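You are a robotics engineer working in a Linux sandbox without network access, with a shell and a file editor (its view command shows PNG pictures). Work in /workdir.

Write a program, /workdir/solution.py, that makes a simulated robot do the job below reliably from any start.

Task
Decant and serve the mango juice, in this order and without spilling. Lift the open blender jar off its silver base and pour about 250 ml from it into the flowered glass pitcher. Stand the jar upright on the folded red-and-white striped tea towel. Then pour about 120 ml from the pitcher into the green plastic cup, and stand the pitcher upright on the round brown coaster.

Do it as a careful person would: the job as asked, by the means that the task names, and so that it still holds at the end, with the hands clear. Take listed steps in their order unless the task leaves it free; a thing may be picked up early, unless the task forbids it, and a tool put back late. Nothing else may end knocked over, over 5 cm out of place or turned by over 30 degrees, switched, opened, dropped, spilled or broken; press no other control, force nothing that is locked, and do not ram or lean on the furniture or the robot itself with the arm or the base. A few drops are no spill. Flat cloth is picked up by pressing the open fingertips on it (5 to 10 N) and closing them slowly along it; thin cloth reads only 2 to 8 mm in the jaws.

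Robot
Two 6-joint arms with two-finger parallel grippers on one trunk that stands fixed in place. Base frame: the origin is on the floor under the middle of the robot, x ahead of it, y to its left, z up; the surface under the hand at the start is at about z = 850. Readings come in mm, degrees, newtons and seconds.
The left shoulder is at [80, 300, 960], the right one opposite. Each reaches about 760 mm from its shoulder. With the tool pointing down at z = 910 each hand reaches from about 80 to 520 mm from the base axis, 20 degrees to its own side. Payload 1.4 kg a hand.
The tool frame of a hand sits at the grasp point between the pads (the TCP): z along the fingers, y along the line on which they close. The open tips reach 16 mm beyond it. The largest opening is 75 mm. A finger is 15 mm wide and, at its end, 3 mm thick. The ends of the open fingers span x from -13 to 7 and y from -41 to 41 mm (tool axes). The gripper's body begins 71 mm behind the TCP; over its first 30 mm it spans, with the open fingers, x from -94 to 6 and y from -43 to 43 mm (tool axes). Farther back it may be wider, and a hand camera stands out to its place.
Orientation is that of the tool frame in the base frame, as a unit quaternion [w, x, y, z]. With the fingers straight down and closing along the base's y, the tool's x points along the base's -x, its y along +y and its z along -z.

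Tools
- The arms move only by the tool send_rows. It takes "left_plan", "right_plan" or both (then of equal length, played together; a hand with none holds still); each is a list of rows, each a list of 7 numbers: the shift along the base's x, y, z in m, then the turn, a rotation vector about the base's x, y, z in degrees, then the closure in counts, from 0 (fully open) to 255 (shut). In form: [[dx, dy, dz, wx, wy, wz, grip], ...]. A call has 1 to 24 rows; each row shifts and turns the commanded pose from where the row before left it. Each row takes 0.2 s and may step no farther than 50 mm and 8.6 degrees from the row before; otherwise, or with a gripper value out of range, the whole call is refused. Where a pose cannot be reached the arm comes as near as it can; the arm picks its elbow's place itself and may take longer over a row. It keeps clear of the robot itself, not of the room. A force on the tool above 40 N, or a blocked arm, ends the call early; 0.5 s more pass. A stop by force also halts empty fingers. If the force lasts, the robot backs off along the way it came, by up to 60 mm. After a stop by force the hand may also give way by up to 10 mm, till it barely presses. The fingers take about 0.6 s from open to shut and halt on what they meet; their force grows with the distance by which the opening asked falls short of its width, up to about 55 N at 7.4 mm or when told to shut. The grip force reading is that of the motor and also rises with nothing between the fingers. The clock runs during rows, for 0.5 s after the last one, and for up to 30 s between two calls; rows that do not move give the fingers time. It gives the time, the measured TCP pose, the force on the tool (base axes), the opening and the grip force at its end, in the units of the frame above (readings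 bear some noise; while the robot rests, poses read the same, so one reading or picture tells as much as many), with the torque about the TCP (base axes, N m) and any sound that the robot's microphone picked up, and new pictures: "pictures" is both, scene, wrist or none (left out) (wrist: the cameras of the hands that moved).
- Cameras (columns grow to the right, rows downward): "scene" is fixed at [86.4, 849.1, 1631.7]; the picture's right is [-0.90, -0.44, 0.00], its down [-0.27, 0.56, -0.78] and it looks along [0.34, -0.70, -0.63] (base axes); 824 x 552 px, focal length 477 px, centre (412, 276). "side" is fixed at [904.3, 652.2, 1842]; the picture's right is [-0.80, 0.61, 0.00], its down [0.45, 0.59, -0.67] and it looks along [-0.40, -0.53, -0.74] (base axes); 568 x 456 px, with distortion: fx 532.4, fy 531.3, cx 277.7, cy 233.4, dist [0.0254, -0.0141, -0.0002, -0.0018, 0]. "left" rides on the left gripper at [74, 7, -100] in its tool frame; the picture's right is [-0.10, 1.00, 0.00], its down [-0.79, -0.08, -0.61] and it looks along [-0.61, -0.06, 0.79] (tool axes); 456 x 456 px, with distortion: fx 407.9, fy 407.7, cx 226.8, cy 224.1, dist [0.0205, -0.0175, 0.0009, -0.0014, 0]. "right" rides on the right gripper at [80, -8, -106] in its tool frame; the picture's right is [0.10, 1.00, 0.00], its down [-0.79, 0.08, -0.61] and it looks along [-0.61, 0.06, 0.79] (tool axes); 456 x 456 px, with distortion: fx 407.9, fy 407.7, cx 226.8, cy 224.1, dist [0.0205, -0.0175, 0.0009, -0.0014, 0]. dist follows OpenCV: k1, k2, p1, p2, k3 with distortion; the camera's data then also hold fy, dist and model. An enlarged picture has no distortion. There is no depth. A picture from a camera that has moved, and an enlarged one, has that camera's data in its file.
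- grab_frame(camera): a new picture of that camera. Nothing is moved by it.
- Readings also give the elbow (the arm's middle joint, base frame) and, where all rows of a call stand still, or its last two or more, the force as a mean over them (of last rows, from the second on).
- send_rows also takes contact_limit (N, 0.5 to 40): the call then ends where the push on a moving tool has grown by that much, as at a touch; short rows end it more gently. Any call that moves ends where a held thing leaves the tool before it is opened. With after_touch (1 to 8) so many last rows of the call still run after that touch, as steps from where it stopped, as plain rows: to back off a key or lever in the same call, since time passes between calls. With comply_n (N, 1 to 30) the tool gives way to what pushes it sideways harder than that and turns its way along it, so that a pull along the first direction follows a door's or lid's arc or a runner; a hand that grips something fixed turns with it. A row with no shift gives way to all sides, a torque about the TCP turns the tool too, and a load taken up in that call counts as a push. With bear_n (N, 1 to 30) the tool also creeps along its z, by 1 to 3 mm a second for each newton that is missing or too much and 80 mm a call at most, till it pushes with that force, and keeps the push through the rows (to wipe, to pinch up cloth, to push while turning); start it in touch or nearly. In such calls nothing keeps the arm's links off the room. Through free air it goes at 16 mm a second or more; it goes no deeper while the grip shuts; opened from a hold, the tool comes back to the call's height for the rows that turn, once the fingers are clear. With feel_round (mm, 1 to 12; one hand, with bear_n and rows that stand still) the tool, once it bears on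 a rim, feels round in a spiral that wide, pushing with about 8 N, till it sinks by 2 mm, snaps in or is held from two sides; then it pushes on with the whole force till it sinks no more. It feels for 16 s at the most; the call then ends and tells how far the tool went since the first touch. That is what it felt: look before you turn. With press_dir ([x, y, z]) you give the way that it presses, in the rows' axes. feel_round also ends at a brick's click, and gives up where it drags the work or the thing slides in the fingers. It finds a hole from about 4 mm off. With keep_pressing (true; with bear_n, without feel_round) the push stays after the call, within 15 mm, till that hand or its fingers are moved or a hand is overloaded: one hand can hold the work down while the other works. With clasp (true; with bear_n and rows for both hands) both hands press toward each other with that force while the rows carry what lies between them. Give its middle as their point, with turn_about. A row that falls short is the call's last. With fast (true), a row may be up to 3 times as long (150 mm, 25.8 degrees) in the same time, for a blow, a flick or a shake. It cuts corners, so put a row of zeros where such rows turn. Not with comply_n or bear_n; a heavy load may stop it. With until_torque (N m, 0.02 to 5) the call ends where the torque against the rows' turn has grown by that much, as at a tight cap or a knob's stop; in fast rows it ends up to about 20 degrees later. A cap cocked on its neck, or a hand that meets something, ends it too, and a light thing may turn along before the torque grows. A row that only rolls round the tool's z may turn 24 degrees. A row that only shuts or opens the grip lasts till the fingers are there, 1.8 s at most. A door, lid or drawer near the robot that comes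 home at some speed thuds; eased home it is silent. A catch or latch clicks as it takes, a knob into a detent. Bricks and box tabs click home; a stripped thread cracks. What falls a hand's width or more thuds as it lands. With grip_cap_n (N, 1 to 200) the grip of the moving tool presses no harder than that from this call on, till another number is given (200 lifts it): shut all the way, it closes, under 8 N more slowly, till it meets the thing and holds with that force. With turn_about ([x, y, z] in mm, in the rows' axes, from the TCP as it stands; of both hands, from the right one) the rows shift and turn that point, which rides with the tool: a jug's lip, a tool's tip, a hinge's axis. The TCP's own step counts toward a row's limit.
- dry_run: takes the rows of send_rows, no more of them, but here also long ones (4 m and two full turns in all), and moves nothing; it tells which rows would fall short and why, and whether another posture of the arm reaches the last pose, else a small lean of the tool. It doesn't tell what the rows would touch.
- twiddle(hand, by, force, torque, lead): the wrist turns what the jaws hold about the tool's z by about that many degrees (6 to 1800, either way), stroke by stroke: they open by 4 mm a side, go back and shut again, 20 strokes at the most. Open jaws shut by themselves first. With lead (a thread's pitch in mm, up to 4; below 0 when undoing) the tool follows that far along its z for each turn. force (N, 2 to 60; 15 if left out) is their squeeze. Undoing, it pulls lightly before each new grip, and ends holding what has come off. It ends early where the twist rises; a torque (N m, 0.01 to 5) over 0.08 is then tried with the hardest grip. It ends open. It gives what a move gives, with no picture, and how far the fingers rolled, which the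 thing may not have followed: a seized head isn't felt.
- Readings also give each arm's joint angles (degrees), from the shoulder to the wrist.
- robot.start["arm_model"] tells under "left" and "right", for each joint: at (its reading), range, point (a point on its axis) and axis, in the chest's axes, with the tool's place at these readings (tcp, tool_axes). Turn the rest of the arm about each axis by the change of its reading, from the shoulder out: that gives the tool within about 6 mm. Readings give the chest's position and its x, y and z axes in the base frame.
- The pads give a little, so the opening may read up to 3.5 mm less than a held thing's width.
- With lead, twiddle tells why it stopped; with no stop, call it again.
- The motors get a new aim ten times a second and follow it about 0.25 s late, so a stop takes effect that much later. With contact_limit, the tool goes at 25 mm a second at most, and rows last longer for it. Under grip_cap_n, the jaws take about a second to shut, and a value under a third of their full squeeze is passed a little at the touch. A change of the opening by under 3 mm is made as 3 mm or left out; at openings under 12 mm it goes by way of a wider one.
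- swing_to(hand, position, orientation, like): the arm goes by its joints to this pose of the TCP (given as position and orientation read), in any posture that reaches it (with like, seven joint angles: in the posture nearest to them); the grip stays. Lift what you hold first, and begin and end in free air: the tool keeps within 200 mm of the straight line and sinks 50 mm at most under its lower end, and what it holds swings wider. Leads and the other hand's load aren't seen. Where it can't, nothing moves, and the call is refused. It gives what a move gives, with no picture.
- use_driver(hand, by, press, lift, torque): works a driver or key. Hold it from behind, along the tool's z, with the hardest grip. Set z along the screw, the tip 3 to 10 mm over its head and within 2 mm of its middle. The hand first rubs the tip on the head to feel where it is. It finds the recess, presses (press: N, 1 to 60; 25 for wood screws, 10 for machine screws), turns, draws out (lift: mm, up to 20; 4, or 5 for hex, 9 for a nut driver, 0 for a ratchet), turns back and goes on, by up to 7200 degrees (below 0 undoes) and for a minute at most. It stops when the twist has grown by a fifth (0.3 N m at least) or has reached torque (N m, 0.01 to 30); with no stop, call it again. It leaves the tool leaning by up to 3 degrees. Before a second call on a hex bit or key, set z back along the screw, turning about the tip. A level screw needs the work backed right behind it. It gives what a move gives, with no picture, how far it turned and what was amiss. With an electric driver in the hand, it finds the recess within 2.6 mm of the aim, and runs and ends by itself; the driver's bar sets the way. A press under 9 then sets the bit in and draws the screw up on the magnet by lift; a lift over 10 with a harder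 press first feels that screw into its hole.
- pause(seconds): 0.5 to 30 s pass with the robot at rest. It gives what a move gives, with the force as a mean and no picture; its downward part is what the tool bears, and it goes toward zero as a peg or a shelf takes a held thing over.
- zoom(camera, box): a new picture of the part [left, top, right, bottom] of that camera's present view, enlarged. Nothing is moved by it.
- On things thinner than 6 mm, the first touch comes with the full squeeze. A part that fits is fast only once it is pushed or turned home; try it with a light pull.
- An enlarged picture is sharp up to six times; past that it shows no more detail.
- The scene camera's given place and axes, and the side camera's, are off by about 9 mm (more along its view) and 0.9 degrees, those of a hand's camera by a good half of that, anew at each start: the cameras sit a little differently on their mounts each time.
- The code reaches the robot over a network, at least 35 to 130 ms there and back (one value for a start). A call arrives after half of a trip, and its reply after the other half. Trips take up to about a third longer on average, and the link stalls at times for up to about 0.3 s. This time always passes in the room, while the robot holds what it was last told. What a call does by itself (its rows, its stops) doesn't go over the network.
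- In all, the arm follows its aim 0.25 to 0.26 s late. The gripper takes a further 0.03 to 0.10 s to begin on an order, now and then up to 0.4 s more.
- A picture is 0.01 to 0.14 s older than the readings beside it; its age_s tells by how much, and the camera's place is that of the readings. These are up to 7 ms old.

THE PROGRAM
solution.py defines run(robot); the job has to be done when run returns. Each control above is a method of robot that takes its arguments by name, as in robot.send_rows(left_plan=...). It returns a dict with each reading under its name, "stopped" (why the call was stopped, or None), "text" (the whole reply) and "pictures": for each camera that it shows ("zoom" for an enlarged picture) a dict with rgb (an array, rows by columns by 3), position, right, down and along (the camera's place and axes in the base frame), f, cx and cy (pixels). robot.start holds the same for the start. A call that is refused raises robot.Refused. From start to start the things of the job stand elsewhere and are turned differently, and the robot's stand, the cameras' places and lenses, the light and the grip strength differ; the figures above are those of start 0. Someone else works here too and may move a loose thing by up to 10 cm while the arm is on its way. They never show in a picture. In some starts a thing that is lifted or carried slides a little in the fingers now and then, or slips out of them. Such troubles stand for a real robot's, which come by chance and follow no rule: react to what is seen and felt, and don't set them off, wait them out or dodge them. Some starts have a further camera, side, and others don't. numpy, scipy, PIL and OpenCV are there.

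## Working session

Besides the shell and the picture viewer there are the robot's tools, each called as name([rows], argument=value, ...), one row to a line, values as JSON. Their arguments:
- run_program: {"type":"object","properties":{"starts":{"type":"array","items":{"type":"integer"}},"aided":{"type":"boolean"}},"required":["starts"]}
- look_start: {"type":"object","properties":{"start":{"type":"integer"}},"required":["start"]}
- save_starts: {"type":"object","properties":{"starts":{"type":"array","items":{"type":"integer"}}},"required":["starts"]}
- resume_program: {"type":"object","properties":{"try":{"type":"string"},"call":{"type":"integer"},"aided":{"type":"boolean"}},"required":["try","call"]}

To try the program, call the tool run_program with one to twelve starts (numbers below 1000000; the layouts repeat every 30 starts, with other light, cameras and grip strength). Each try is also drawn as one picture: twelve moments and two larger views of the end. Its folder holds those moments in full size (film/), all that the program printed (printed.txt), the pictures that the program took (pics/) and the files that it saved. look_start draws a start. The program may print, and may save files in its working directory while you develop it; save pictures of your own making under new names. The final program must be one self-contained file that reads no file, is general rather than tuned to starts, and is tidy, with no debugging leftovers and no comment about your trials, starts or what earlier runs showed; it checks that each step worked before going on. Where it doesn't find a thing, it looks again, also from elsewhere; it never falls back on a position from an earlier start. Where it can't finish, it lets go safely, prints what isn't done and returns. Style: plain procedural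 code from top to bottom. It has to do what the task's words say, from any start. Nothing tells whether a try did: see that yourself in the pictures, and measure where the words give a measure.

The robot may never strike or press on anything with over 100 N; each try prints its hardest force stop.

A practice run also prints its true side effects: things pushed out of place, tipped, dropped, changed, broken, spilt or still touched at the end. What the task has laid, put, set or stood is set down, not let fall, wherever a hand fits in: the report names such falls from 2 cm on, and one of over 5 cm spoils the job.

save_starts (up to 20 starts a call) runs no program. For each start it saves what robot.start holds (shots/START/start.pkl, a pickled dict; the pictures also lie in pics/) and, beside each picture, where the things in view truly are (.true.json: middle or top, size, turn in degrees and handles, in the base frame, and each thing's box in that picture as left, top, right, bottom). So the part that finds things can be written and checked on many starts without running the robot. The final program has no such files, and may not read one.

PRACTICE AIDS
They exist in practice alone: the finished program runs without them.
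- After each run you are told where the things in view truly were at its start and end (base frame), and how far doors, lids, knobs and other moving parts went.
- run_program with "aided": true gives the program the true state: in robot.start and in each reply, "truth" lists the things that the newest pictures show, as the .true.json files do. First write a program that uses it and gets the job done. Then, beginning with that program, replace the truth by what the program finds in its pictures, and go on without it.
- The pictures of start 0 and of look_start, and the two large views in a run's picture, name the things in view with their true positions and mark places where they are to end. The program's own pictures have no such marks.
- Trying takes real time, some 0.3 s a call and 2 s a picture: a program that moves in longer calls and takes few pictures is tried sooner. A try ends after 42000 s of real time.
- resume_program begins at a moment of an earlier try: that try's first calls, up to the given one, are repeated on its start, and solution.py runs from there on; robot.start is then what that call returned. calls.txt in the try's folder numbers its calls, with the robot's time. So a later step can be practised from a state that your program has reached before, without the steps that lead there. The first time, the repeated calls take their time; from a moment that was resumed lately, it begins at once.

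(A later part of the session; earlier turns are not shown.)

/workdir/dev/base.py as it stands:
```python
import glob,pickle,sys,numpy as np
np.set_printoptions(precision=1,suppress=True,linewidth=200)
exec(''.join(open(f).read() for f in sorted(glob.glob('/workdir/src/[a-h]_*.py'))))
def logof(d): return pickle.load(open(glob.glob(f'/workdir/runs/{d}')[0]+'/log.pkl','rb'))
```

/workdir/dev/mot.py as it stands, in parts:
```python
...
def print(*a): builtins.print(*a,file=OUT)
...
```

run_program(starts=[83,60,61,38,43,52,59,50], aided=true)

```text
start 83: the program ran to its end; ended at 465 s after 364 calls; force stops 0; side effects: none; picture: runs/026_start83/film.png
truly, at the start (base frame, mm): blender jar middle [727.0, 20.0, 1116.0], turned 123.0 degrees; flowered glass pitcher middle [561.0, -181.0, 958.0], turned 1.0 degrees; folded tea towel middle [369.0, 249.0, 858.0], turned -19.0 degrees; plastic cup middle [371.0, -235.0, 900.0], turned -170.0 degrees; coaster middle [364.0, -79.0, 853.0], turned 163.0 degrees; drinking glass middle [575.0, -450.0, 912.0], turned -70.0 degrees; drinking glass middle [585.0, -330.0, 912.0], turned -90.0 degrees; drinking glass middle [590.0, -570.0, 912.0], turned -50.0 degrees; mango middle [668.0, 248.0, 883.0], turned -28.0 degrees; spoon middle [340.0, 600.0, 859.0], turned -90.0 degrees; mango middle [700.0, 327.0, 884.0], turned -20.0 degrees; green tray middle [731.0, 314.0, 864.0], turned -115.0 degrees; mango middle [740.0, 401.0, 884.0], turned -32.0 degrees; mango piece middle [636.0, 599.0, 867.0], turned -60.0 degrees; blender speed dial middle [645.0, 0.0, 936.0], turned to 0.0 degrees (shut 0.0, open 120.0); mango piece middle [674.0, 581.0, 867.0], turned 30.0 degrees
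truly, at the end (base frame, mm): blender jar middle [358.0, 271.0, 983.0], turned 119.0 degrees; flowered glass pitcher middle [378.0, -69.0, 964.0], turned 52.0 degrees; folded tea towel middle [370.0, 250.0, 858.0], turned -19.0 degrees; plastic cup middle [371.0, -235.0, 900.0], turned -170.0 degrees; coaster middle [364.0, -78.0, 853.0], turned 163.0 degrees; blender rotor middle [370.0, 250.0, 907.0], turned to -1.3 degrees (shut 0.0, open 360.0); spoon middle [340.0, 600.0, 859.0], turned -90.0 degrees; drinking glass middle [575.0, -450.0, 912.0], turned -70.0 degrees
truly, parts that move: blender speed dial turns from 0 (shut) to 120 (open) degrees: 0 at the start, 0 to 0 on the way, 0 at the end; pulse button slides from 0 (shut) to 3 (open) mm: -0 at the start, -0 to -0 on the way, -0 at the end; blender rotor turns from 0 (shut) to 360 (open) degrees: -1.3 at the start, -1.3 to -1.3 on the way, -1.3 at the end; drive coupling turns from 0 (shut) to 360 (open) degrees: 0 at the start, 0 to 0 on the way, 0 at the end; safety pin slides from 0 (shut) to 5 (open) mm: -0 at the start, -0 to -0 on the way, -0 at the end

start 60: the program ran to its end; ended at 468 s after 380 calls; force stops 0; side effects: none; picture: runs/026_start60/film.png
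truly, at the start (base frame, mm): blender jar middle [777.0, 170.0, 1116.0], turned 123.0 degrees; flowered glass pitcher middle [571.0, 101.0, 958.0], turned 5.0 degrees; folded tea towel middle [456.0, 447.0, 858.0], turned -127.0 degrees; plastic cup middle [534.0, -171.0, 900.0], turned 37.0 degrees; coaster middle [368.0, 126.0, 853.0], turned 5.0 degrees; drinking glass middle [625.0, -300.0, 912.0], turned -70.0 degrees; drinking glass middle [635.0, -180.0, 912.0], turned -90.0 degrees; drinking glass middle [640.0, -420.0, 912.0], turned -50.0 degrees; blender speed dial middle [695.0, 150.0, 936.0], turned to 0.0 degrees (shut 0.0, open 120.0); mango middle [718.0, 398.0, 883.0], turned -28.0 degrees; drinking glass middle [650.0, -550.0, 912.0], turned -30.0 degrees; mango middle [750.0, 477.0, 884.0], turned -20.0 degrees; right counter cupboard door middle [364.0, -393.0, 485.0], turned to 0.0 degrees (shut 0.0, open 108.0); green tray middle [781.0, 464.0, 864.0], turned -115.0 degrees; blender base middle [790.0, 150.0, 931.0], turned -90.0 degrees; spoon middle [390.0, 750.0, 859.0], turned -90.0 degrees
truly, at the end (base frame, mm): blender jar middle [448.0, 469.0, 983.0], turned 119.0 degrees; flowered glass pitcher middle [377.0, 118.0, 964.0], turned -52.0 degrees; folded tea towel middle [458.0, 447.0, 858.0], turned -127.0 degrees; plastic cup middle [534.0, -171.0, 900.0], turned 37.0 degrees; coaster middle [368.0, 126.0, 853.0], turned 5.0 degrees; blender rotor middle [460.0, 448.0, 907.0], turned to -1.3 degrees (shut 0.0, open 360.0)
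truly, parts that move: blender speed dial turns from 0 (shut) to 120 (open) degrees: 0 at the start, 0 to 0 on the way, 0 at the end; right counter cupboard door turns from 0 (shut) to 108 (open) degrees: 0 at the start, 0 to 0 on the way, 0 at the end; pulse button slides from 0 (shut) to 3 (open) mm: -0 at the start, -0 to -0 on the way, -0 at the end; blender rotor turns from 0 (shut) to 360 (open) degrees: -1.3 at the start, -1.3 to -1.3 on the way, -1.3 at the end; drive coupling turns from 0 (shut) to 360 (open) degrees: -0 at the start, -0 to -0 on the way, -0 at the end; safety pin slides from 0 (shut) to 5 (open) mm: -0 at the start, -0 to -0 on the way, -0 at the end

start 61: the program ran to its end; ended at 449 s after 348 calls; force stops 0; side effects: none; picture: runs/026_start61/film.png
truly, at the start (base frame, mm): blender jar middle [777.0, -130.0, 1116.0], turned 123.0 degrees; flowered glass pitcher middle [452.0, -306.0, 958.0], turned 5.0 degrees; folded tea towel middle [441.0, 144.0, 858.0], turned 33.0 degrees; plastic cup middle [487.0, -512.0, 900.0], turned 11.0 degrees; coaster middle [420.0, -113.0, 853.0], turned -64.0 degrees; spoon middle [390.0, 450.0, 859.0], turned -90.0 degrees; blender speed dial middle [695.0, -150.0, 936.0], turned to 0.0 degrees (shut 0.0, open 120.0); top counter drawer middle [563.0, 340.0, 735.0], slid to 0.0 (shut 0.0, open 475.0); blender base middle [790.0, -150.0, 931.0], turned -90.0 degrees; drinking glass middle [635.0, -480.0, 912.0], turned -90.0 degrees; mango piece middle [686.0, 449.0, 867.0], turned -60.0 degrees; second counter drawer middle [563.0, 340.0, 602.0], slid to 0.0 (shut 0.0, open 475.0); mango piece middle [724.0, 431.0, 867.0], turned 30.0 degrees; steel bowl middle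 [710.0, 460.0, 882.0], turned -90.0 degrees; mango piece middle [695.0, 487.0, 866.0], turned -153.0 degrees; mango middle [750.0, 177.0, 884.0], turned -20.0 degrees
truly, at the end (base frame, mm): blender jar middle [433.0, 166.0, 983.0], turned 121.0 degrees; flowered glass pitcher middle [426.0, -126.0, 964.0], turned -93.0 degrees; folded tea towel middle [441.0, 144.0, 858.0], turned 33.0 degrees; plastic cup middle [487.0, -512.0, 900.0], turned 11.0 degrees; coaster middle [420.0, -114.0, 853.0], turned -65.0 degrees; spoon middle [390.0, 450.0, 859.0], turned -90.0 degrees
truly, parts that move: blender speed dial turns from 0 (shut) to 120 (open) degrees: 0 at the start, 0 to 0 on the way, 0 at the end; top counter drawer slides from 0 (shut) to 475 (open) mm: 0 at the start, 0 to 0 on the way, 0 at the end; second counter drawer slides from 0 (shut) to 475 (open) mm: 0 at the start, 0 to 0 on the way, 0 at the end; left counter cupboard door turns from 0 (shut) to 108 (open) degrees: 0 at the start, 0 to 0 on the way, 0 at the end; blender rotor turns from 0 (shut) to 360 (open) degrees: -1.3 at the start, -1.3 to -1.3 on the way, -1.3 at the end; safety pin slides from 0 (shut) to 5 (open) mm: -0 at the start, -0 to -0 on the way, -0 at the end; drive coupling turns from 0 (shut) to 360 (open) degrees: 0 at the start, 0 to 0 on the way, 0 at the end; pulse button slides from 0 (shut) to 3 (open) mm: -0 at the start, -0 to -0 on the way, -0 at the end

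start 38: the program ran to its end; ended at 475 s after 378 calls; force stops 0; side effects: none; picture: runs/026_start38/film.png
truly, at the start (base frame, mm): blender jar middle [727.0, 20.0, 1116.0], turned 123.0 degrees; flowered glass pitcher middle [532.0, -117.0, 958.0], turned 98.0 degrees; folded tea towel middle [407.0, 300.0, 858.0], turned 77.0 degrees; plastic cup middle [454.0, -363.0, 900.0], turned 118.0 degrees; coaster middle [366.0, -72.0, 853.0], turned 138.0 degrees; spoon middle [340.0, 600.0, 859.0], turned -90.0 degrees; drinking glass middle [585.0, -330.0, 912.0], turned -90.0 degrees; drinking glass middle [575.0, -450.0, 912.0], turned -70.0 degrees; top counter drawer middle [513.0, 490.0, 735.0], slid to 0.0 (shut 0.0, open 475.0); mango middle [668.0, 248.0, 883.0], turned -28.0 degrees; drinking glass middle [590.0, -570.0, 912.0], turned -50.0 degrees; mango middle [700.0, 327.0, 884.0], turned -20.0 degrees; second counter drawer middle [513.0, 490.0, 602.0], slid to 0.0 (shut 0.0, open 475.0); green tray middle [731.0, 314.0, 864.0], turned -115.0 degrees; mango piece middle [636.0, 599.0, 867.0], turned -60.0 degrees; mango middle [740.0, 401.0, 884.0], turned -32.0 degrees
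truly, at the end (base frame, mm): blender jar middle [393.0, 316.0, 983.0], turned 142.0 degrees; flowered glass pitcher middle [367.0, -57.0, 964.0], turned 88.0 degrees; folded tea towel middle [408.0, 300.0, 858.0], turned 77.0 degrees; plastic cup middle [454.0, -363.0, 900.0], turned 118.0 degrees; coaster middle [366.0, -72.0, 853.0], turned 138.0 degrees; blender rotor middle [412.0, 301.0, 907.0], turned to -1.3 degrees (shut 0.0, open 360.0); spoon middle [340.0, 600.0, 859.0], turned -90.0 degrees; drinking glass middle [575.0, -450.0, 912.0], turned -70.0 degrees
truly, parts that move: top counter drawer slides from 0 (shut) to 475 (open) mm: 0 at the start, 0 to 0 on the way, 0 at the end; second counter drawer slides from 0 (shut) to 475 (open) mm: 0 at the start, 0 to 0 on the way, 0 at the end; blender speed dial turns from 0 (shut) to 120 (open) degrees: 0 at the start, 0 to 0 on the way, 0 at the end; pulse button slides from 0 (shut) to 3 (open) mm: -0 at the start, -0 to -0 on the way, -0 at the end; blender rotor turns from 0 (shut) to 360 (open) degrees: -1.3 at the start, -1.3 to -1.3 on the way, -1.3 at the end; safety pin slides from 0 (shut) to 5 (open) mm: -0 at the start, -0 to -0 on the way, -0 at the end; drive coupling turns from 0 (shut) to 360 (open) degrees: 0 at the start, 0 to 0 on the way, 0 at the end

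start 43: the program ran to its end; ended at 468 s after 378 calls; force stops 0; side effects: none; picture: runs/026_start43/film.png
truly, at the start (base frame, mm): blender jar middle [777.0, 120.0, 1116.0], turned 123.0 degrees; flowered glass pitcher middle [619.0, -86.0, 958.0], turned 2.0 degrees; folded tea towel middle [462.0, 382.0, 858.0], turned -109.0 degrees; plastic cup middle [394.0, -128.0, 900.0], turned -125.0 degrees; coaster middle [381.0, 76.0, 853.0], turned 83.0 degrees; drinking glass middle [625.0, -350.0, 912.0], turned -70.0 degrees; drinking glass middle [635.0, -230.0, 912.0], turned -90.0 degrees; drinking glass middle [640.0, -470.0, 912.0], turned -50.0 degrees; mango middle [718.0, 348.0, 883.0], turned -28.0 degrees; blender speed dial middle [695.0, 100.0, 936.0], turned to 0.0 degrees (shut 0.0, open 120.0); spoon middle [390.0, 700.0, 859.0], turned -90.0 degrees; mango middle [750.0, 427.0, 884.0], turned -20.0 degrees; green tray middle [781.0, 414.0, 864.0], turned -115.0 degrees; blender base middle [790.0, 100.0, 931.0], turned -90.0 degrees; mango middle [790.0, 501.0, 884.0], turned -32.0 degrees
truly, at the end (base frame, mm): blender jar middle [468.0, 405.0, 983.0], turned 82.0 degrees; flowered glass pitcher middle [386.0, 86.0, 964.0], turned 49.0 degrees; folded tea towel middle [462.0, 382.0, 858.0], turned -109.0 degrees; plastic cup middle [394.0, -128.0, 900.0], turned -125.0 degrees; coaster middle [383.0, 77.0, 853.0], turned 81.0 degrees; blender rotor middle [465.0, 381.0, 907.0], turned to -1.3 degrees (shut 0.0, open 360.0)
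truly, parts that move: blender speed dial turns from 0 (shut) to 120 (open) degrees: 0 at the start, 0 to 0 on the way, 0 at the end; pulse button slides from 0 (shut) to 3 (open) mm: -0 at the start, -0 to -0 on the way, -0 at the end; drive coupling turns from 0 (shut) to 360 (open) degrees: -0 at the start, -0 to -0 on the way, -0 at the end; safety pin slides from 0 (shut) to 5 (open) mm: -0 at the start, -0 to -0 on the way, -0 at the end; blender rotor turns from 0 (shut) to 360 (open) degrees: -1.3 at the start, -1.3 to -1.3 on the way, -1.3 at the end; top counter drawer slides from 0 (shut) to 475 (open) mm: 0 at the start, 0 to 0 on the way, 0 at the end

start 52: the program ran to its end; ended at 452 s after 353 calls; force stops 0; side effects: none; picture: runs/026_start52/film.png
truly, at the start (base frame, mm): blender jar middle [727.0, -80.0, 1116.0], turned 123.0 degrees; flowered glass pitcher middle [522.0, -220.0, 958.0], turned 102.0 degrees; folded tea towel middle [363.0, 166.0, 858.0], turned -153.0 degrees; plastic cup middle [441.0, -371.0, 900.0], turned -179.0 degrees; coaster middle [351.0, -151.0, 853.0], turned -105.0 degrees; drinking glass middle [585.0, -430.0, 912.0], turned -90.0 degrees; mango piece middle [636.0, 499.0, 867.0], turned -60.0 degrees; mango middle [668.0, 148.0, 883.0], turned -28.0 degrees; mango middle [700.0, 227.0, 884.0], turned -20.0 degrees; mango piece middle [674.0, 481.0, 867.0], turned 30.0 degrees; steel bowl middle [660.0, 510.0, 882.0], turned -90.0 degrees; mango piece middle [645.0, 537.0, 866.0], turned -153.0 degrees; green tray middle [731.0, 214.0, 864.0], turned -115.0 degrees; mango middle [740.0, 301.0, 884.0], turned -32.0 degrees; mango piece middle [686.0, 526.0, 868.0], turned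 119.0 degrees; drinking glass middle [575.0, -550.0, 912.0], turned -70.0 degrees
truly, at the end (base frame, mm): blender jar middle [351.0, 190.0, 983.0], turned 127.0 degrees; flowered glass pitcher middle [350.0, -137.0, 964.0], turned 97.0 degrees; folded tea towel middle [363.0, 166.0, 858.0], turned -153.0 degrees; plastic cup middle [441.0, -371.0, 900.0], turned -179.0 degrees; coaster middle [351.0, -151.0, 853.0], turned -105.0 degrees; spoon middle [340.0, 500.0, 859.0], turned -90.0 degrees; blender rotor middle [365.0, 171.0, 907.0], turned to -1.3 degrees (shut 0.0, open 360.0)
truly, parts that move: blender speed dial turns from 0 (shut) to 120 (open) degrees: 0 at the start, 0 to 0 on the way, 0 at the end; left counter cupboard door turns from 0 (shut) to 108 (open) degrees: 0 at the start, 0 to 0 on the way, 0 at the end; pulse button slides from 0 (shut) to 3 (open) mm: -0 at the start, -0 to -0 on the way, -0 at the end; blender rotor turns from 0 (shut) to 360 (open) degrees: -1.3 at the start, -1.3 to -1.3 on the way, -1.3 at the end; safety pin slides from 0 (shut) to 5 (open) mm: -0 at the start, -0 to -0 on the way, -0 at the end; drive coupling turns from 0 (shut) to 360 (open) degrees: 0 at the start, 0 to 0 on the way, 0 at the end; top counter drawer slides from 0 (shut) to 475 (open) mm: 0 at the start, 0 to 0 on the way, 0 at the end

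start 59: the program ran to its end; ended at 511 s after 402 calls; force stops 0; side effects: none; picture: runs/026_start59/film.png
truly, at the start (base frame, mm): blender jar middle [777.0, -230.0, 1116.0], turned 123.0 degrees; flowered glass pitcher middle [570.0, -379.0, 958.0], turned -174.0 degrees; folded tea towel middle [414.0, -54.0, 858.0], turned -163.0 degrees; plastic cup middle [394.0, -607.0, 900.0], turned -61.0 degrees; coaster middle [383.0, -276.0, 853.0], turned 59.0 degrees; spoon middle [390.0, 350.0, 859.0], turned -90.0 degrees; blender speed dial middle [695.0, -250.0, 936.0], turned to 0.0 degrees (shut 0.0, open 120.0); pulse button middle [703.0, -230.0, 902.0], slid to -0.0 (shut 0.0, open 3.0); drinking glass middle [635.0, -580.0, 912.0], turned -90.0 degrees; blender base middle [790.0, -250.0, 931.0], turned -90.0 degrees; left counter cupboard door middle [364.0, -307.0, 485.0], turned to 0.0 degrees (shut 0.0, open 108.0); mango middle [750.0, 77.0, 884.0], turned -20.0 degrees; mango middle [790.0, 151.0, 884.0], turned -32.0 degrees; mango middle [718.0, -2.0, 883.0], turned -28.0 degrees
truly, at the end (base frame, mm): blender jar middle [405.0, -31.0, 983.0], turned 120.0 degrees; flowered glass pitcher middle [383.0, -285.0, 964.0], turned -92.0 degrees; folded tea towel middle [416.0, -53.0, 858.0], turned -163.0 degrees; plastic cup middle [394.0, -607.0, 900.0], turned -61.0 degrees; coaster middle [385.0, -273.0, 853.0], turned 64.0 degrees; spoon middle [390.0, 350.0, 859.0], turned -90.0 degrees
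truly, parts that move: blender speed dial turns from 0 (shut) to 120 (open) degrees: 0 at the start, 0 to 0 on the way, 0 at the end; pulse button slides from 0 (shut) to 3 (open) mm: -0 at the start, -0 to -0 on the way, -0 at the end; left counter cupboard door turns from 0 (shut) to 108 (open) degrees: 0 at the start, 0 to 0 on the way, 0 at the end; drive coupling turns from 0 (shut) to 360 (open) degrees: -0 at the start, -0 to -0 on the way, -0 at the end; safety pin slides from 0 (shut) to 5 (open) mm: -0 at the start, -0 to -0 on the way, -0 at the end; blender rotor turns from 0 (shut) to 360 (open) degrees: -1.3 at the start, -1.3 to -1.3 on the way, -1.3 at the end

start 50: the program ran to its end; ended at 442 s after 353 calls; force stops 0; side effects: pitcher tipped; pitcher is still touched; picture: runs/026_start50/film.png
truly, at the start (base frame, mm): blender jar middle [777.0, 370.0, 1116.0], turned 123.0 degrees; flowered glass pitcher middle [550.0, 195.0, 958.0], turned -90.0 degrees; folded tea towel middle [430.0, 534.0, 858.0], turned -8.0 degrees; plastic cup middle [370.0, 145.0, 900.0], turned -143.0 degrees; coaster middle [379.0, 274.0, 853.0], turned -101.0 degrees; drinking glass middle [640.0, -220.0, 912.0], turned -50.0 degrees; blender speed dial middle [695.0, 350.0, 936.0], turned to 0.0 degrees (shut 0.0, open 120.0); drinking glass middle [625.0, -100.0, 912.0], turned -70.0 degrees; drinking glass middle [635.0, 20.0, 912.0], turned -90.0 degrees; blender base middle [790.0, 350.0, 931.0], turned -90.0 degrees; left counter cupboard door middle [364.0, 293.0, 485.0], turned to 0.0 degrees (shut 0.0, open 108.0); right counter cupboard door middle [364.0, -193.0, 485.0], turned to 0.0 degrees (shut 0.0, open 108.0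); mango middle [718.0, 598.0, 883.0], turned -28.0 degrees
truly, at the end (base frame, mm): blender jar middle [425.0, 556.0, 983.0], turned 118.0 degrees; flowered glass pitcher middle [624.0, 148.0, 980.0], turned -147.0 degrees; folded tea towel middle [434.0, 534.0, 858.0], turned -9.0 degrees; plastic cup middle [370.0, 145.0, 900.0], turned -143.0 degrees; coaster middle [379.0, 274.0, 853.0], turned -101.0 degrees; drinking glass middle [635.0, 20.0, 912.0], turned -90.0 degrees; safety pin middle [790.0, 312.0, 1000.0], slid to -0.0 (shut 0.0, open 5.0); blender speed dial middle [695.0, 350.0, 936.0], turned to 0.0 degrees (shut 0.0, open 120.0); drinking glass middle [625.0, -100.0, 912.0], turned -70.0 degrees; drive coupling middle [790.0, 350.0, 993.0], turned to -0.0 degrees (shut 0.0, open 360.0); blender base middle [790.0, 350.0, 931.0], turned -90.0 degrees; blender rotor middle [436.0, 535.0, 907.0], turned to -1.3 degrees (shut 0.0, open 360.0)
truly, parts that move: blender speed dial turns from 0 (shut) to 120 (open) degrees: 0 at the start, 0 to 0 on the way, 0 at the end; left counter cupboard door turns from 0 (shut) to 108 (open) degrees: 0 at the start, 0 to 0 on the way, 0 at the end; right counter cupboard door turns from 0 (shut) to 108 (open) degrees: 0 at the start, 0 to 0 on the way, 0 at the end; pulse button slides from 0 (shut) to 3 (open) mm: -0 at the start, -0 to -0 on the way, -0 at the end; blender rotor turns from 0 (shut) to 360 (open) degrees: -1.3 at the start, -1.3 to -1.3 on the way, -1.3 at the end; safety pin slides from 0 (shut) to 5 (open) mm: -0 at the start, -0 to -0 on the way, -0 at the end; drive coupling turns from 0 (shut) to 360 (open) degrees: -0 at the start, -0 to -0 on the way, -0 at the end; top counter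 drawer slides from 0 (shut) to 475 (open) mm: 0 at the start, 0 to 0 on the way, 0 at the end
Stopped: cannot see the pitcher in the hand. Not done: pour from the pitcher into the cup; stand the pitcher on the coaster.
The right arm stays where it is: the pitcher does not come down on its place.
```

```bash
cd /workdir && for s in 83 60 61 38 43 52 59 50; do echo "== $s"; grep -E "POURED|<|STOP|SOUND|unsettle|NO VIEW|UNSEEN|cpu|put_aside|regain|shift_pitcher|seek" runs/026_start$s/out.txt | cut -c1-150; done
```

```text
== 83
[55 t87]  > shift_pitcher
[91 t130]    < find_in_jaws False
[91 t130]      see pitcher held ri4 UNSEEN d0/0.0  tilt 0.1 w6.8 slid [0, -1, 1]
[142 t190]   < find_in_jaws False
[182 t237]    POURED pitcher model 187 -> 190 back 19 sd 11 left 135
[194 t251]    POURED pitcher model 257 -> 262 back 14 sd 10 left 64
[271 t348]   < find_in_jaws False
[313 t396]    POURED cup model 87 -> 90 back 61 sd 4 left 172
[325 t410]    POURED cup model 126 -> 131 back 55 sd 4 left 131
[351 t439]  < find_again False
[351 t439]    see coaster  le0 ri-1 sc-7 si-7 UNSEEN d0/0.0  
[361 t454]  < find_again False
[361 t454]    see coaster  le0 ri-8 sc-0 si-4 UNSEEN d0/0.0  
[364 t465] cpu 74 real 4826 pics 198 {'jar': 64, 'pitcher': 131, 'cup': 131}
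== 60
[54 t83]  > shift_pitcher
[85 t121]    < find_in_jaws False
[183 t226]    POURED pitcher model 180 -> 174 back 28 sd 9 left 160
[195 t240]    POURED pitcher model 249 -> 236 back 41 sd 9 left 98
[322 t387]    POURED cup model 88 -> 77 back 75 sd 5 left 159
[331 t401]  < find_in_jaws False
[334 t401]    POURED cup model 119 -> 135 back 59 sd 4 left 101
[367 t443]  < find_again False
[367 t443]    see coaster  ri0 le-8 sc-6 si-3 UNSEEN d0/0.0  
[377 t456]  < find_again False
[377 t456]    see coaster  ri0 le-7 sc-3 si-4 UNSEEN d0/0.0  
[380 t468] cpu 76 real 4778 pics 205 {'jar': 98, 'pitcher': 101, 'cup': 135}
== 61
[53 t83]  > shift_pitcher
[79 t114]    < find_in_jaws False
[79 t114]      see pitcher held ri1 UNSEEN d0/0.0  tilt 0.1 w6.8 slid [0, -1, 2]
[174 t225]    POURED pitcher model 196 -> 171 back 47 sd 9 left 144
[186 t242]    POURED pitcher model 260 -> 296 back 11 sd 9 left 20
[261 t332]   < find_in_jaws False
[306 t384]    POURED cup model 101 -> 135 back 30 sd 4 left 161
[336 t425]  < find_again False
[336 t425]    see coaster  ri0 le-9 sc-7 si-2 UNSEEN d0/0.0  
[346 t439]  < find_again False
[346 t439]    see coaster  ri0 le-8 sc0 si-3 UNSEEN d0/0.0  
[348 t449] cpu 69 real 4789 pics 198 {'jar': 20, 'pitcher': 161, 'cup': 135}
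== 38
[53 t81]  > shift_pitcher
[90 t128]    < find_in_jaws False
[192 t245]    POURED pitcher model 203 -> 202 back 24 sd 8 left 151
[204 t260]    POURED pitcher model 259 -> 249 back 34 sd 7 left 104
[282 t352]   < find_in_jaws False
[325 t401]    POURED cup model 99 -> 107 back 56 sd 7 left 142
[336 t416]    POURED cup model 127 -> 134 back 48 sd 6 left 115
[365 t448]  < find_again False
[365 t448]    see coaster  ri0 le-3 sc-7 si-7 UNSEEN d0/0.0  
[375 t460]  < find_again False
[375 t460]    see coaster  ri0 le0 sc-4 si-6 UNSEEN d0/0.0  
[378 t475] cpu 79 real 4793 pics 199 {'jar': 104, 'pitcher': 115, 'cup': 134}
== 43
[53 t84]  > shift_pitcher
[88 t125]    < find_in_jaws False
[88 t125]      see pitcher held ri2 UNSEEN d0/0.0  tilt 0.2 w8.8 slid [0, -1, 1]
[153 t212]   STOP time_s: 212.0
[155 t215]   STOP time_s: 214.8
[159 t219]   <! approach Stopped('the left arm was stopped in row 20 (left hand): the arm was blocked; the commanded pose is now the measured one')
[159 t219]  <! pour Stopped('the left arm was stopped in row 20 (left hand): the arm was blocked; the commanded pose is now the measured one')
[193 t252]    POURED pitcher model 185 -> 189 back 18 sd 11 left 116
[205 t266]    POURED pitcher model 253 -> 250 back 21 sd 10 left 56
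[337 t407]    POURED cup model 93 -> 122 back 34 sd 4 left 127
[365 t442]  < find_again False
[365 t442]    see coaster  le0 ri-8 sc-6 si-6 UNSEEN d0/0.0  
[376 t458]  < find_again False
[376 t458]    see coaster  le0 ri-8 sc-2 si-1 UNSEEN d0/0.0  
[378 t468] cpu 70 real 4417 pics 194 {'jar': 56, 'pitcher': 127, 'cup': 122}
== 52
[123 t168]    POURED pitcher model 176 -> 153 back 45 sd 8 left 201
[135 t182]    POURED pitcher model 262 -> 259 back 48 sd 7 left 95
[213 t270]   < find_in_jaws False
[256 t314]    POURED cup model 0 -> 0 back 64 sd 15 left 259
[262 t322]  > seek_level pitcher cup
[266 t327]     POURED cup model 0 -> 0 back 64 sd 15 left 259
[271 t337]     POURED cup model 0 -> -2 back 66 sd 10 left 261
[271 t337] < pour False
[301 t375]    POURED cup model 92 -> 99 back 59 sd 6 left 160
[313 t389]    POURED cup model 127 -> 141 back 45 sd 3 left 118
[338 t420]  < find_again False
[338 t420]    see coaster  ri0 le-8 sc-7 si-9 UNSEEN d0/0.0  
[349 t436]  < find_again False
[349 t436]    see coaster  ri0 le-7 sc-6 si-4 UNSEEN d0/0.0  
[353 t452] cpu 76 real 4808 pics 203 {'jar': 95, 'pitcher': 118, 'cup': 141}
== 59
[52 t80]  > shift_pitcher
[86 t120]    < find_in_jaws False
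[176 t221]    POURED pitcher model 170 -> 188 back 5 sd 8 left 126
[188 t236]    POURED pitcher model 256 -> 252 back 9 sd 7 left 62
[309 t375]    POURED cup model 91 -> 91 back 64 sd 16 left 161
[315 t384]  > seek_level pitcher cup
[319 t387]     POURED cup model 91 -> 91 back 64 sd 16 left 161
[323 t391]     POURED cup model 91 -> 88 back 67 sd 9 left 164
[323 t391] < pour False
[356 t437]    POURED cup model 130 -> 148 back 49 sd 3 left 104
[389 t480]  < find_again False
[389 t480]    see coaster  ri0 le-9 sc-8 si-1 UNSEEN d0/0.0  
[400 t500]  < find_again False
[400 t500]    see coaster  ri0 le-7 sc-1 si0 UNSEEN d0/0.0  
[402 t510] cpu 78 real 4802 pics 225 {'jar': 62, 'pitcher': 104, 'cup': 148}
== 50
[51 t78]  > shift_pitcher
[80 t113]    < find_in_jaws False
[80 t113]      see pitcher held le2 UNSEEN d0/0.0  tilt 0.1 w7.1 slid [0, -2, 2]
[102 t139]  > shift_pitcher
[135 t167]    < find_in_jaws False
[135 t167]      see pitcher held le3 UNSEEN d0/0.0  tilt 0.0 w7.3 slid [0, -2, 2]
[191 t228]   < find_in_jaws False
[231 t273]    POURED pitcher model 177 -> 159 back 40 sd 9 left 163
[243 t287]    POURED pitcher model 242 -> 252 back 31 sd 9 left 70
[326 t384]   < find_in_jaws False
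[326 t384]     see pitcher held ri-16 sc-44 si-32 UNSEEN d0/0.0  tilt 3.8 w13.4 slid [0, 0, 1]
[331 t392]   < find_in_jaws False
[331 t392]     see pitcher held le-41 ri-16 sc-44 si-31 UNSEEN d0/0.0  tilt 3.9 w13.4 slid [0, 0, 1]
[338 t408]   < find_in_jaws False
[338 t408]     see pitcher held le-39 ri-16 sc-46 si-31 UNSEEN d0/0.0  tilt 4.1 w13.4 slid [0, 0, 1]
[340 t419]   <! check_hold GiveUp('cannot see the pitcher in the hand')
[340 t419]  <! raise_clear GiveUp('cannot see the pitcher in the hand')
[340 t419] > put_aside right
[348 t427]  < find_in_jaws False
[348 t427]    see pitcher held ri-14 sc-46 si-28 UNSEEN d0/0.0  tilt 9.5 w13.4 slid [0, 0, 1]
[353 t442]   <! let_go Stopped('the pitcher does not come down on its place')
[353 t442]  <! put_aside Stopped('the pitcher does not come down on its place')
[353 t442] cpu 87 real 3664 pics 187 {'jar': 70, 'pitcher': 252, 'cup': 0}
```

View /workdir/runs/026_start50/film.png

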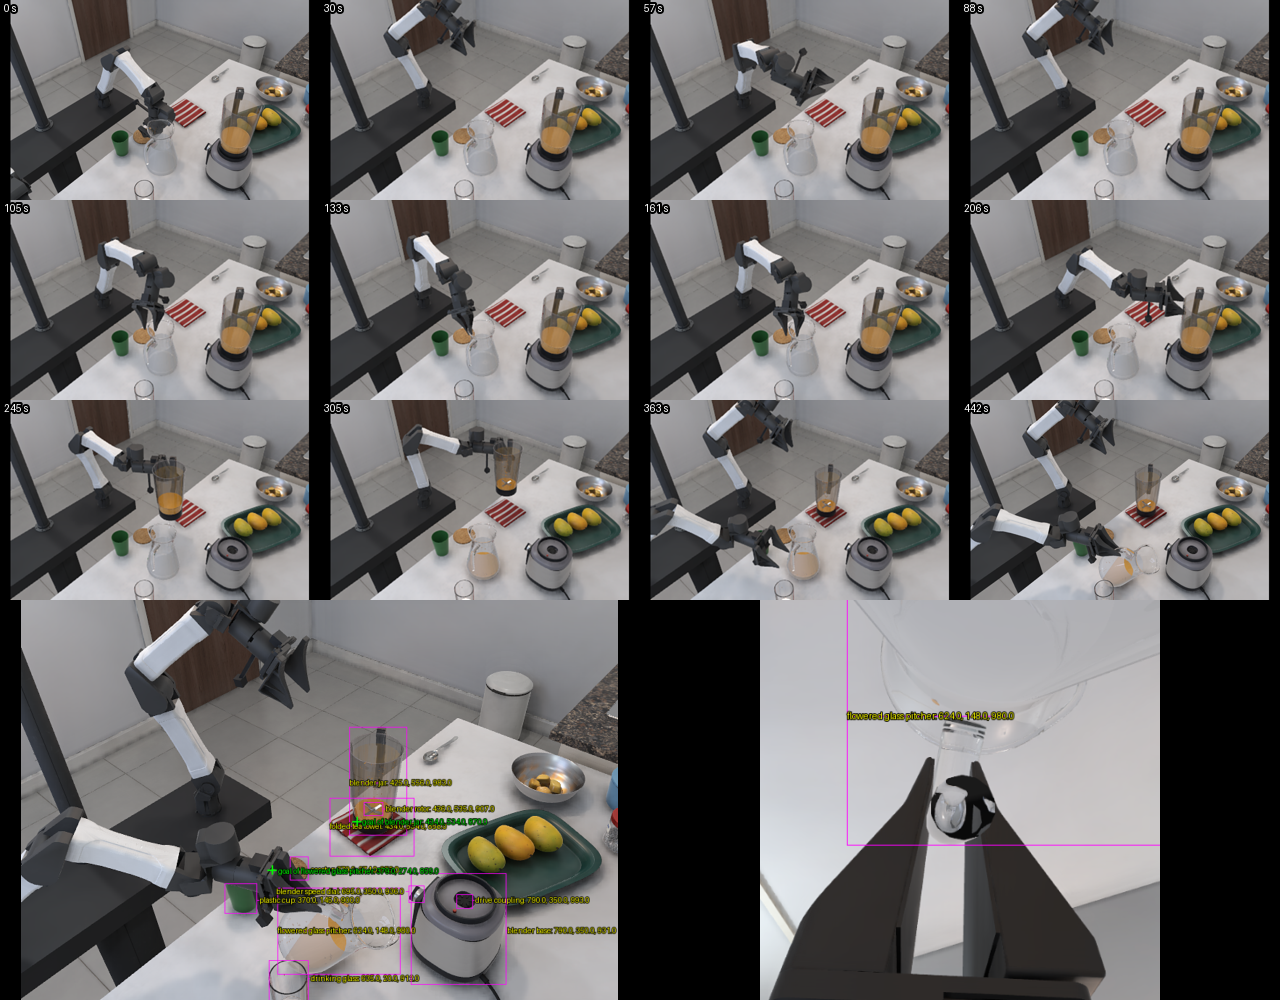

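```bash
cd /workdir && export OMP_NUM_THREADS=1 && awk '/pick_up pitcher/{f=1} f' runs/026_start50/out.txt | cut -c1-160; cat dev/inhand.py; python - <<'E'
exec(open('/workdir/dev/base.py').read())
L=logof('026_start50')['log']
for e in L[295:]:
    if e['m']!='zoom':
        t=[x for x in e['reply'].get('truth',[]) if 'pitcher' in x['name']]
        r=e['reply']; print(e['call'],e['t'],e['stack'][-5:-3],r['right_position'],r['right_gripper_width'],r['right_grip_force'],r['right_force'],[(x['centre'],x['yaw'],x['tilt']) for x in t])
E
```

```text
[283 t345] > pick_up pitcher cup coaster
[285 t345]    see pitcher  sc29 si8  d0/0.0  
[287 t345]    see cup  sc27 si11  d0/0.0  
[289 t345]    see coaster  sc9 si21  d0/0.0  
[289 t345]  > inspect pitcher right
[293 t352]     see pitcher  sc27 si7 ri25  d0/0.0  
[293 t352]  > reach_grasp right pitcher
[293 t352]   > approach right pitcher
[297 t355]      see pitcher  sc27 si8 ri6  d0/0.0  
[303 t361]     see pitcher  ri20 sc27 si5  d0/0.0  
[305 t363]     see pitcher  ri22  d0/0.0  
[309 t368]     see pitcher  ri22  d0/0.0  
[311 t369]     see pitcher  ri16  d0/0.0  
[312 t370]  > grip_and_lift right pitcher 22.0
[314 t372]     see pitcher held ri14  d3/0.5  tilt 0.3 w12.2 slid [0, 0, 0]
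[319 t380]   > check_hold right
[322 t380]      see pitcher held ri14 sc22 si6  d8/0.9  tilt 0.9 w12.2 slid [0, 0, 1]
[322 t380] > raise_clear right
[323 t384]  GRIP right 13.4 60.0
[323 t384]  > check_hold right
[326 t384]   > find_in_jaws pitcher 10.0
[326 t384]   < find_in_jaws False
[326 t384]     see pitcher held ri-16 sc-44 si-32 UNSEEN d0/0.0  tilt 3.8 w13.4 slid [0, 0, 1]
[331 t392]   > find_in_jaws pitcher 10.0
[331 t392]   < find_in_jaws False
[331 t392]     see pitcher held le-41 ri-16 sc-44 si-31 UNSEEN d0/0.0  tilt 3.9 w13.4 slid [0, 0, 1]
[338 t408]   > find_in_jaws pitcher 10.0
[338 t408]   < find_in_jaws False
[338 t408]     see pitcher held le-39 ri-16 sc-46 si-31 UNSEEN d0/0.0  tilt 4.1 w13.4 slid [0, 0, 1]
[340 t419]   <! check_hold GiveUp('cannot see the pitcher in the hand')
[340 t419]  <! raise_clear GiveUp('cannot see the pitcher in the hand')
[340 t419] > put_aside right
[340 t419]  > raise_clear right
[348 t427]  > find_in_jaws pitcher 10.0
[348 t427]  < find_in_jaws False
[348 t427]    see pitcher held ri-14 sc-46 si-28 UNSEEN d0/0.0  tilt 9.5 w13.4 slid [0, 0, 1]
[348 t427]  > let_go right
[353 t442]   <! let_go Stopped('the pitcher does not come down on its place')
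[353 t442]  <! put_aside Stopped('the pitcher does not come down on its place')
[353 t442] cpu 87 real 3664 pics 187 {'jar': 70, 'pitcher': 252, 'cup': 0}
exec(open('/workdir/dev/base.py').read())
from scipy.optimize import least_squares
src=open('/workdir/dev/dbg.py').read(); exec(src[src.index('NAMES='):src.index("D={")]); exec(src[src.index('def pose_of_truth'):src.index('def snapshot')])
def inhand(run,a,b):
    L=logof(run)['log']; last=None
    for e in L:
        if e['m']=='zoom': last=e['S']; continue
        if not a<=e['call']<=b: continue
        for h in e['held']:
            name=e['arms'][h]['holds']; t=[t for t in e['reply'].get('truth',[]) if t['name']==NAMES[name]]
            if not t or 'grasp' not in last[h]: continue
            tool=tool_at(h,np.delete(e['reply'][h+'_joint angles'],2)+e['off'][h]); g=last[h]['grasp']
            M=inv(tool)@pose_of_truth(name,t[0]); 
            def eul(M): return Rotation.from_matrix((M@g)[:3,:3]).as_euler('YZX',degrees=True)
            print(run,e['call'],name,e['stack'][-5],'w',e['reply'][h+'_gripper_width'],'g',e['reply'][h+'_grip_force'],'true YZX',eul(M),'rod',carry(M,place(g)[None])[0],'believed',eul(e['held'][h]),carry(e['held'][h],place(g)[None])[0],'tilt',t[0]['tilt'])
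if __name__=='__main__': inhand(sys.argv[1],int(sys.argv[2]),int(sys.argv[3]))
298 359.2 ['approach', 'go'] [559.0, 96.8, 977.1] 75.0 0.0 [-3.2, -2.3, 0.9] [([572.0, 186.0, 958.0], -76.0, 0)]
299 360.2 ['reach_grasp', 'slide'] [558.9, 96.9, 977.2] 75.0 0.1 [-0.7, 0.4, 2.2] [([572.0, 186.0, 958.0], -76.0, 0)]
300 361.2 ['reach_grasp', 'settle'] [559.1, 96.5, 975.2] 75.0 0.0 [-1.9, -1.3, 1.5] [([572.0, 186.0, 958.0], -76.0, 0)]
304 362.9 ['reach_grasp', 'slide'] [559.4, 97.0, 976.3] 75.0 0.0 [-0.7, -0.8, 0.2] [([572.0, 186.0, 958.0], -76.0, 0)]
306 364.7 ['reach_grasp', 'set_jaws'] [559.6, 97.4, 976.1] 42.0 0.0 [0.1, 1.4, 0.2] [([572.0, 186.0, 958.0], -76.0, 0)]
307 366.5 ['reach_grasp', 'slide'] [589.9, 104.7, 971.9] 42.0 0.1 [-5.2, -4.6, 0.4] [([572.0, 186.0, 958.0], -76.0, 0)]
308 367.5 ['reach_grasp', 'settle'] [589.7, 104.5, 970.1] 42.0 0.0 [-4.8, -3.8, 0.2] [([572.0, 186.0, 958.0], -76.0, 0)]
310 369.4 ['reach_grasp', 'slide'] [620.1, 111.0, 962.9] 42.0 0.0 [-5.9, -5.2, -0.2] [([572.0, 186.0, 958.0], -76.0, 0)]
312 370.5 ['reach_grasp', 'slide'] [619.7, 111.1, 961.4] 42.0 0.0 [-2.1, -1.9, 0.9] [([572.0, 186.0, 958.0], -76.0, 0)]
313 372.4 ['grip_and_lift', 'set_jaws'] [617.8, 114.6, 961.2] 12.2 59.4 [-1.8, -1.2, 0.8] [([572.0, 184.0, 958.0], -77.0, 0)]
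315 373.9 ['grip_and_lift', 'slide'] [617.1, 116.3, 963.4] 12.2 60.2 [-0.6, -0.6, -5.9] [([572.0, 185.0, 958.0], -76.0, 0)]
316 375.3 ['grip_and_lift', 'slide'] [617.8, 115.9, 964.8] 12.2 59.5 [-0.4, -0.4, -8.4] [([572.0, 185.0, 958.0], -76.0, 0)]
317 376.7 ['grip_and_lift', 'slide'] [617.9, 116.0, 965.8] 12.2 59.5 [-3.1, -1.4, -11.3] [([572.0, 185.0, 958.0], -76.0, 0)]
318 378.1 ['grip_and_lift', 'slide'] [618.5, 115.8, 969.1] 12.2 60.1 [-1.4, -0.4, -12.9] [([572.0, 185.0, 961.0], -76.0, 0)]
319 379.9 ['grip_and_lift', 'slide'] [618.7, 116.4, 991.7] 12.2 59.7 [-1.0, -1.6, -12.5] [([572.0, 186.0, 984.0], -76.0, 1)]
323 384.0 ['raise_clear', 'slide'] [619.6, 116.1, 1115.5] 13.4 60.0 [-6.3, -5.0, -13.1] [([623.0, 139.0, 1054.0], -151.0, 44)]
327 391.9 ['move_to_look', 'go'] [619.7, 116.4, 1117.2] 13.4 60.3 [-5.0, -4.7, -12.2] [([623.0, 140.0, 1056.0], -151.0, 44)]
332 401.2 ['travel', 'go'] [619.4, 116.5, 1118.1] 13.4 60.0 [-2.8, -3.5, -12.1] [([623.0, 140.0, 1057.0], -151.0, 44)]
333 404.5 ['move_to_look', 'go'] [619.4, 116.6, 1118.4] 13.4 59.9 [-3.5, -4.3, -11.6] [([622.0, 140.0, 1057.0], -151.0, 44)]
334 407.7 ['move_to_look', 'go'] [619.3, 116.7, 1118.7] 13.4 60.2 [-3.5, -3.0, -9.8] [([622.0, 140.0, 1058.0], -151.0, 44)]
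339 416.2 ['travel', 'go'] [619.6, 116.7, 1119.5] 13.4 59.7 [-3.1, -3.2, -11.4] [([622.0, 140.0, 1058.0], -151.0, 44)]
340 419.4 ['travel', 'go'] [619.5, 116.8, 1119.7] 13.4 60.7 [-3.1, -2.0, -10.6] [([622.0, 140.0, 1059.0], -151.0, 44)]
341 420.6 ['travel', 'go'] [619.7, 118.1, 1122.3] 13.4 59.8 [4.9, 2.9, -10.2] [([621.0, 144.0, 1061.0], -150.0, 44)]
342 424.0 ['put_aside', 'slide'] [619.3, 120.2, 1037.6] 13.4 59.7 [-2.5, -1.4, -4.3] [([621.0, 144.0, 980.0], -150.0, 43)]
343 425.0 ['put_aside', 'settle'] [618.8, 121.5, 1036.7] 13.4 60.0 [1.1, 0.4, -0.4] [([621.0, 146.0, 980.0], -150.0, 42)]
344 426.0 ['put_aside', 'settle'] [618.0, 124.3, 1035.7] 13.4 60.2 [-6.0, -4.9, -0.2] [([620.0, 148.0, 980.0], -150.0, 42)]
345 426.9 ['put_aside', 'settle'] [619.4, 124.6, 1035.2] 13.4 59.7 [-5.3, -2.6, -0.2] [([620.0, 148.0, 980.0], -150.0, 42)]
349 433.3 ['let_go', 'slide'] [624.9, 122.5, 1034.2] 13.4 59.9 [-4.8, -3.8, 3.9] [([623.0, 145.0, 980.0], -149.0, 43)]
350 434.6 ['put_aside', 'let_go'] [624.3, 123.9, 1032.9] 13.4 60.2 [1.2, 2.8, 4.9] [([623.0, 147.0, 980.0], -149.0, 43)]
351 436.0 ['put_aside', 'let_go'] [623.2, 125.4, 1030.6] 13.4 59.6 [-1.4, -0.2, 8.4] [([622.0, 148.0, 980.0], -149.0, 43)]
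352 437.4 ['put_aside', 'let_go'] [623.5, 125.7, 1028.8] 13.4 60.1 [-3.4, -2.3, 10.2] [([622.0, 148.0, 980.0], -148.0, 43)]
353 441.6 ['let_go', 'slide'] [625.7, 122.3, 1037.5] 13.4 59.9 [0.8, 0.5, -7.3] [([624.0, 148.0, 980.0], -147.0, 44)]
```

```bash
cd /workdir && export OMP_NUM_THREADS=1 && python dev/pulses.py 026_start83 026_start60 026_start61 026_start38 026_start43 026_start52 026_start59 026_start50 2>&1 | cut -c1-230
```

```text
026_start83 [('scene', '67.8', '0.62'), ('side', '74.0', '0.42'), ('left', '72.3', '0.48')]
  173 jar pre 71.4->71.7 [72] top 80.7->80.6 [81] after 80.6 [81] t 3.2 real [122, 494, 362, 408, 39] [('le', 20.9), ('sc', 9.7)]
  185 jar pre 74.2->74.7 [75] top 83.2->83.5 [84] after 83.5 [84] t 3.2 real [117, 373, 330, 378, 27] [('le', 26.5), ('sc', 21.5)]
  304 pitcher pre 82.4->81.9 [82] top 92.3->91.6 [91] after 91.5 [91] t 3.4 real [108, 241, 127, 200, 4] [('ri', 40.7), ('sc', 40.1)]
  316 pitcher pre 84.4->83.9 [84] top 94.3->93.7 [94] after 93.7 [94] t 3.3 real [68, 188, 84, 81, 4] [('ri', 54.9), ('sc', 55.0), ('si', 55.4)]
026_start60 [('scene', '73.8', '0.71'), ('side', '74.0', '0.42'), ('left', '78.8', '0.46')]
  174 jar pre 71.1->71.7 [72] top 79.9->80.1 [80] after 80.1 [80] t 3.2 real [121, 498, 350, 373, 7] [('ri', 20.8), ('sc', 17.8), ('si', 17.5)]
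  186 jar pre 74.3->75.3 [75] top 82.8->83.3 [82] after 83.2 [82] t 3.0 real [114, 348, 315, 363, 6] [('ri', 24.5), ('sc', 22.3)]
  313 pitcher pre 84.1->84.0 [83] top 93.7->93.1 [92] after 93.1 [92] t 3.1 real [89, 244, 132, 166, 4] [('le', 34.1), ('sc', 35.9)]
  325 pitcher pre 87.4->87.2 [87] top 97.0->96.2 [96] after 96.2 [96] t 3.3 real [66, 189, 92, 101, 4] [('le', 57.4), ('sc', 56.5), ('si', 56.5)]
026_start61 [('scene', '72.0', '0.74'), ('side', '71.5', '0.44'), ('right', '75.2', '0.61')]
  165 jar pre 71.8->71.3 [71] top 81.8->81.4 [81] after 81.4 [80] t 3.4 real [124, 513, 354, 407, 7] [('le', 19.3), ('sc', 18.1)]
  177 jar pre 86.0->85.3 [85] top 96.2->94.4 [94] after 94.4 [94] t 3.4 real [255, 630, 232, 159, 18] [('le', 31.1), ('sc', 27.8)]
  297 pitcher pre 80.3->80.5 [80] top 89.7->89.9 [91] after 90.6 [92] t 3.2 real [80, 227, 160, 160, 4] [('le', 56.2), ('sc', 56.6)]
026_start38 [('scene', '74.4', '0.58'), ('side', '75.4', '0.35'), ('left', '77.8', '0.55')]
  183 jar pre 70.4->70.1 [71] top 80.2->80.2 [81] after 80.2 [81] t 3.4 real [128, 542, 359, 412, 19] [('le', 21.7), ('sc', 21.4), ('si', 22.0)]
  195 jar pre 73.2->73.0 [73] top 82.8->82.5 [82] after 82.6 [82] t 3.4 real [88, 368, 332, 371, 27] [('le', 25.4), ('sc', 25.2), ('si', 24.2)]
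  317 pitcher pre 83.3->82.9 [83] top 93.2->93.0 [93] after 93.0 [93] t 3.4 real [111, 241, 113, 161, 4] [('si', 47.0)]
  328 pitcher pre 84.9->84.7 [85] top 94.6->94.2 [94] after 94.3 [94] t 3.5 real [48, 179, 84, 104, 4] [('si', 56.8)]
026_start43 [('scene', '73.1', '0.42'), ('side', '71.0', '0.62'), ('left', '69.5', '0.46')]
  184 jar pre 72.2->72.6 [72] top 81.3->81.4 [81] after 81.4 [81] t 3.1 real [122, 489, 299, 336, 6] [('ri', 20.8)]
  196 jar pre 75.2->75.6 [75] top 84.3->84.3 [84] after 84.3 [84] t 3.2 real [100, 365, 297, 322, 59] [('ri', 25.2)]
  328 pitcher pre 83.2->83.3 [85] top 92.6->92.5 [94] after 92.5 [94] t 3.1 real [129, 233, 118, 166, 4] [('ri', 54.5), ('sc', 51.7), ('si', 52.3)]
026_start52 [('scene', '75.5', '0.34'), ('side', '73.7', '0.61'), ('right', '78.4', '0.57')]
  114 jar pre 70.4->70.5 [70] top 79.7->79.4 [79] after 79.2 [79] t 3.2 real [54, 317, 349, 425, 5] [('le', 18.0), ('sc', 17.2), ('si', 17.4)]
  126 jar pre 74.1->73.9 [74] top 83.8->83.7 [83] after 83.7 [83] t 3.4 real [112, 470, 341, 398, 5] [('le', 26.1), ('sc', 25.1), ('si', 26.5)]
  292 pitcher pre 82.6->82.3 [83] top 92.4->92.1 [93] after 92.1 [93] t 3.3 real [106, 234, 111, 149, 4] [('sc', 44.4)]
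  304 pitcher pre 84.5->84.4 [85] top 94.0->93.9 [95] after 93.9 [95] t 3.1 real [61, 173, 86, 97, 5] [('le', 58.5), ('sc', 58.7), ('si', 58.0)]
026_start59 [('scene', '71.4', '0.65'), ('side', '71.4', '0.40'), ('right', '75.8', '0.57')]
  167 jar pre 71.9->72.5 [73] top 80.8->80.6 [81] after 80.5 [81] t 3.3 real [91, 503, 341, 386, 15] [('le', 21.7), ('sc', 20.4), ('si', 19.8)]
  179 jar pre 74.1->74.7 [75] top 83.1->83.4 [84] after 83.4 [84] t 3.2 real [99, 371, 325, 361, 4] [('le', 26.0), ('sc', 25.6), ('si', 24.3)]
  300 pitcher pre 83.1->83.1 [83] top 92.6->92.4 [92] after 92.3 [92] t 3.2 real [91, 228, 171, 161, 4] []
  347 pitcher pre 85.5->85.8 [86] top 94.7->95.2 [95] after 95.2 [95] t 3.2 real [74, 172, 100, 114, 4] [('le', 60.7), ('sc', 60.4), ('si', 60.4)]
026_start50 [('scene', '73.4', '0.33'), ('side', '72.5', '0.52'), ('left', '72.0', '0.62')]
  222 jar pre 71.6->72.4 [72] top 80.3->80.5 [80] after 80.4 [80] t 2.9 real [112, 452, 358, 351, 6] [('ri', 17.9), ('sc', 18.2)]
  234 jar pre 75.6->76.5 [76] top 84.2->84.1 [84] after 84.1 [84] t 3.0 real [124, 417, 323, 343, 27] [('ri', 25.8), ('sc', 26.0)]
```

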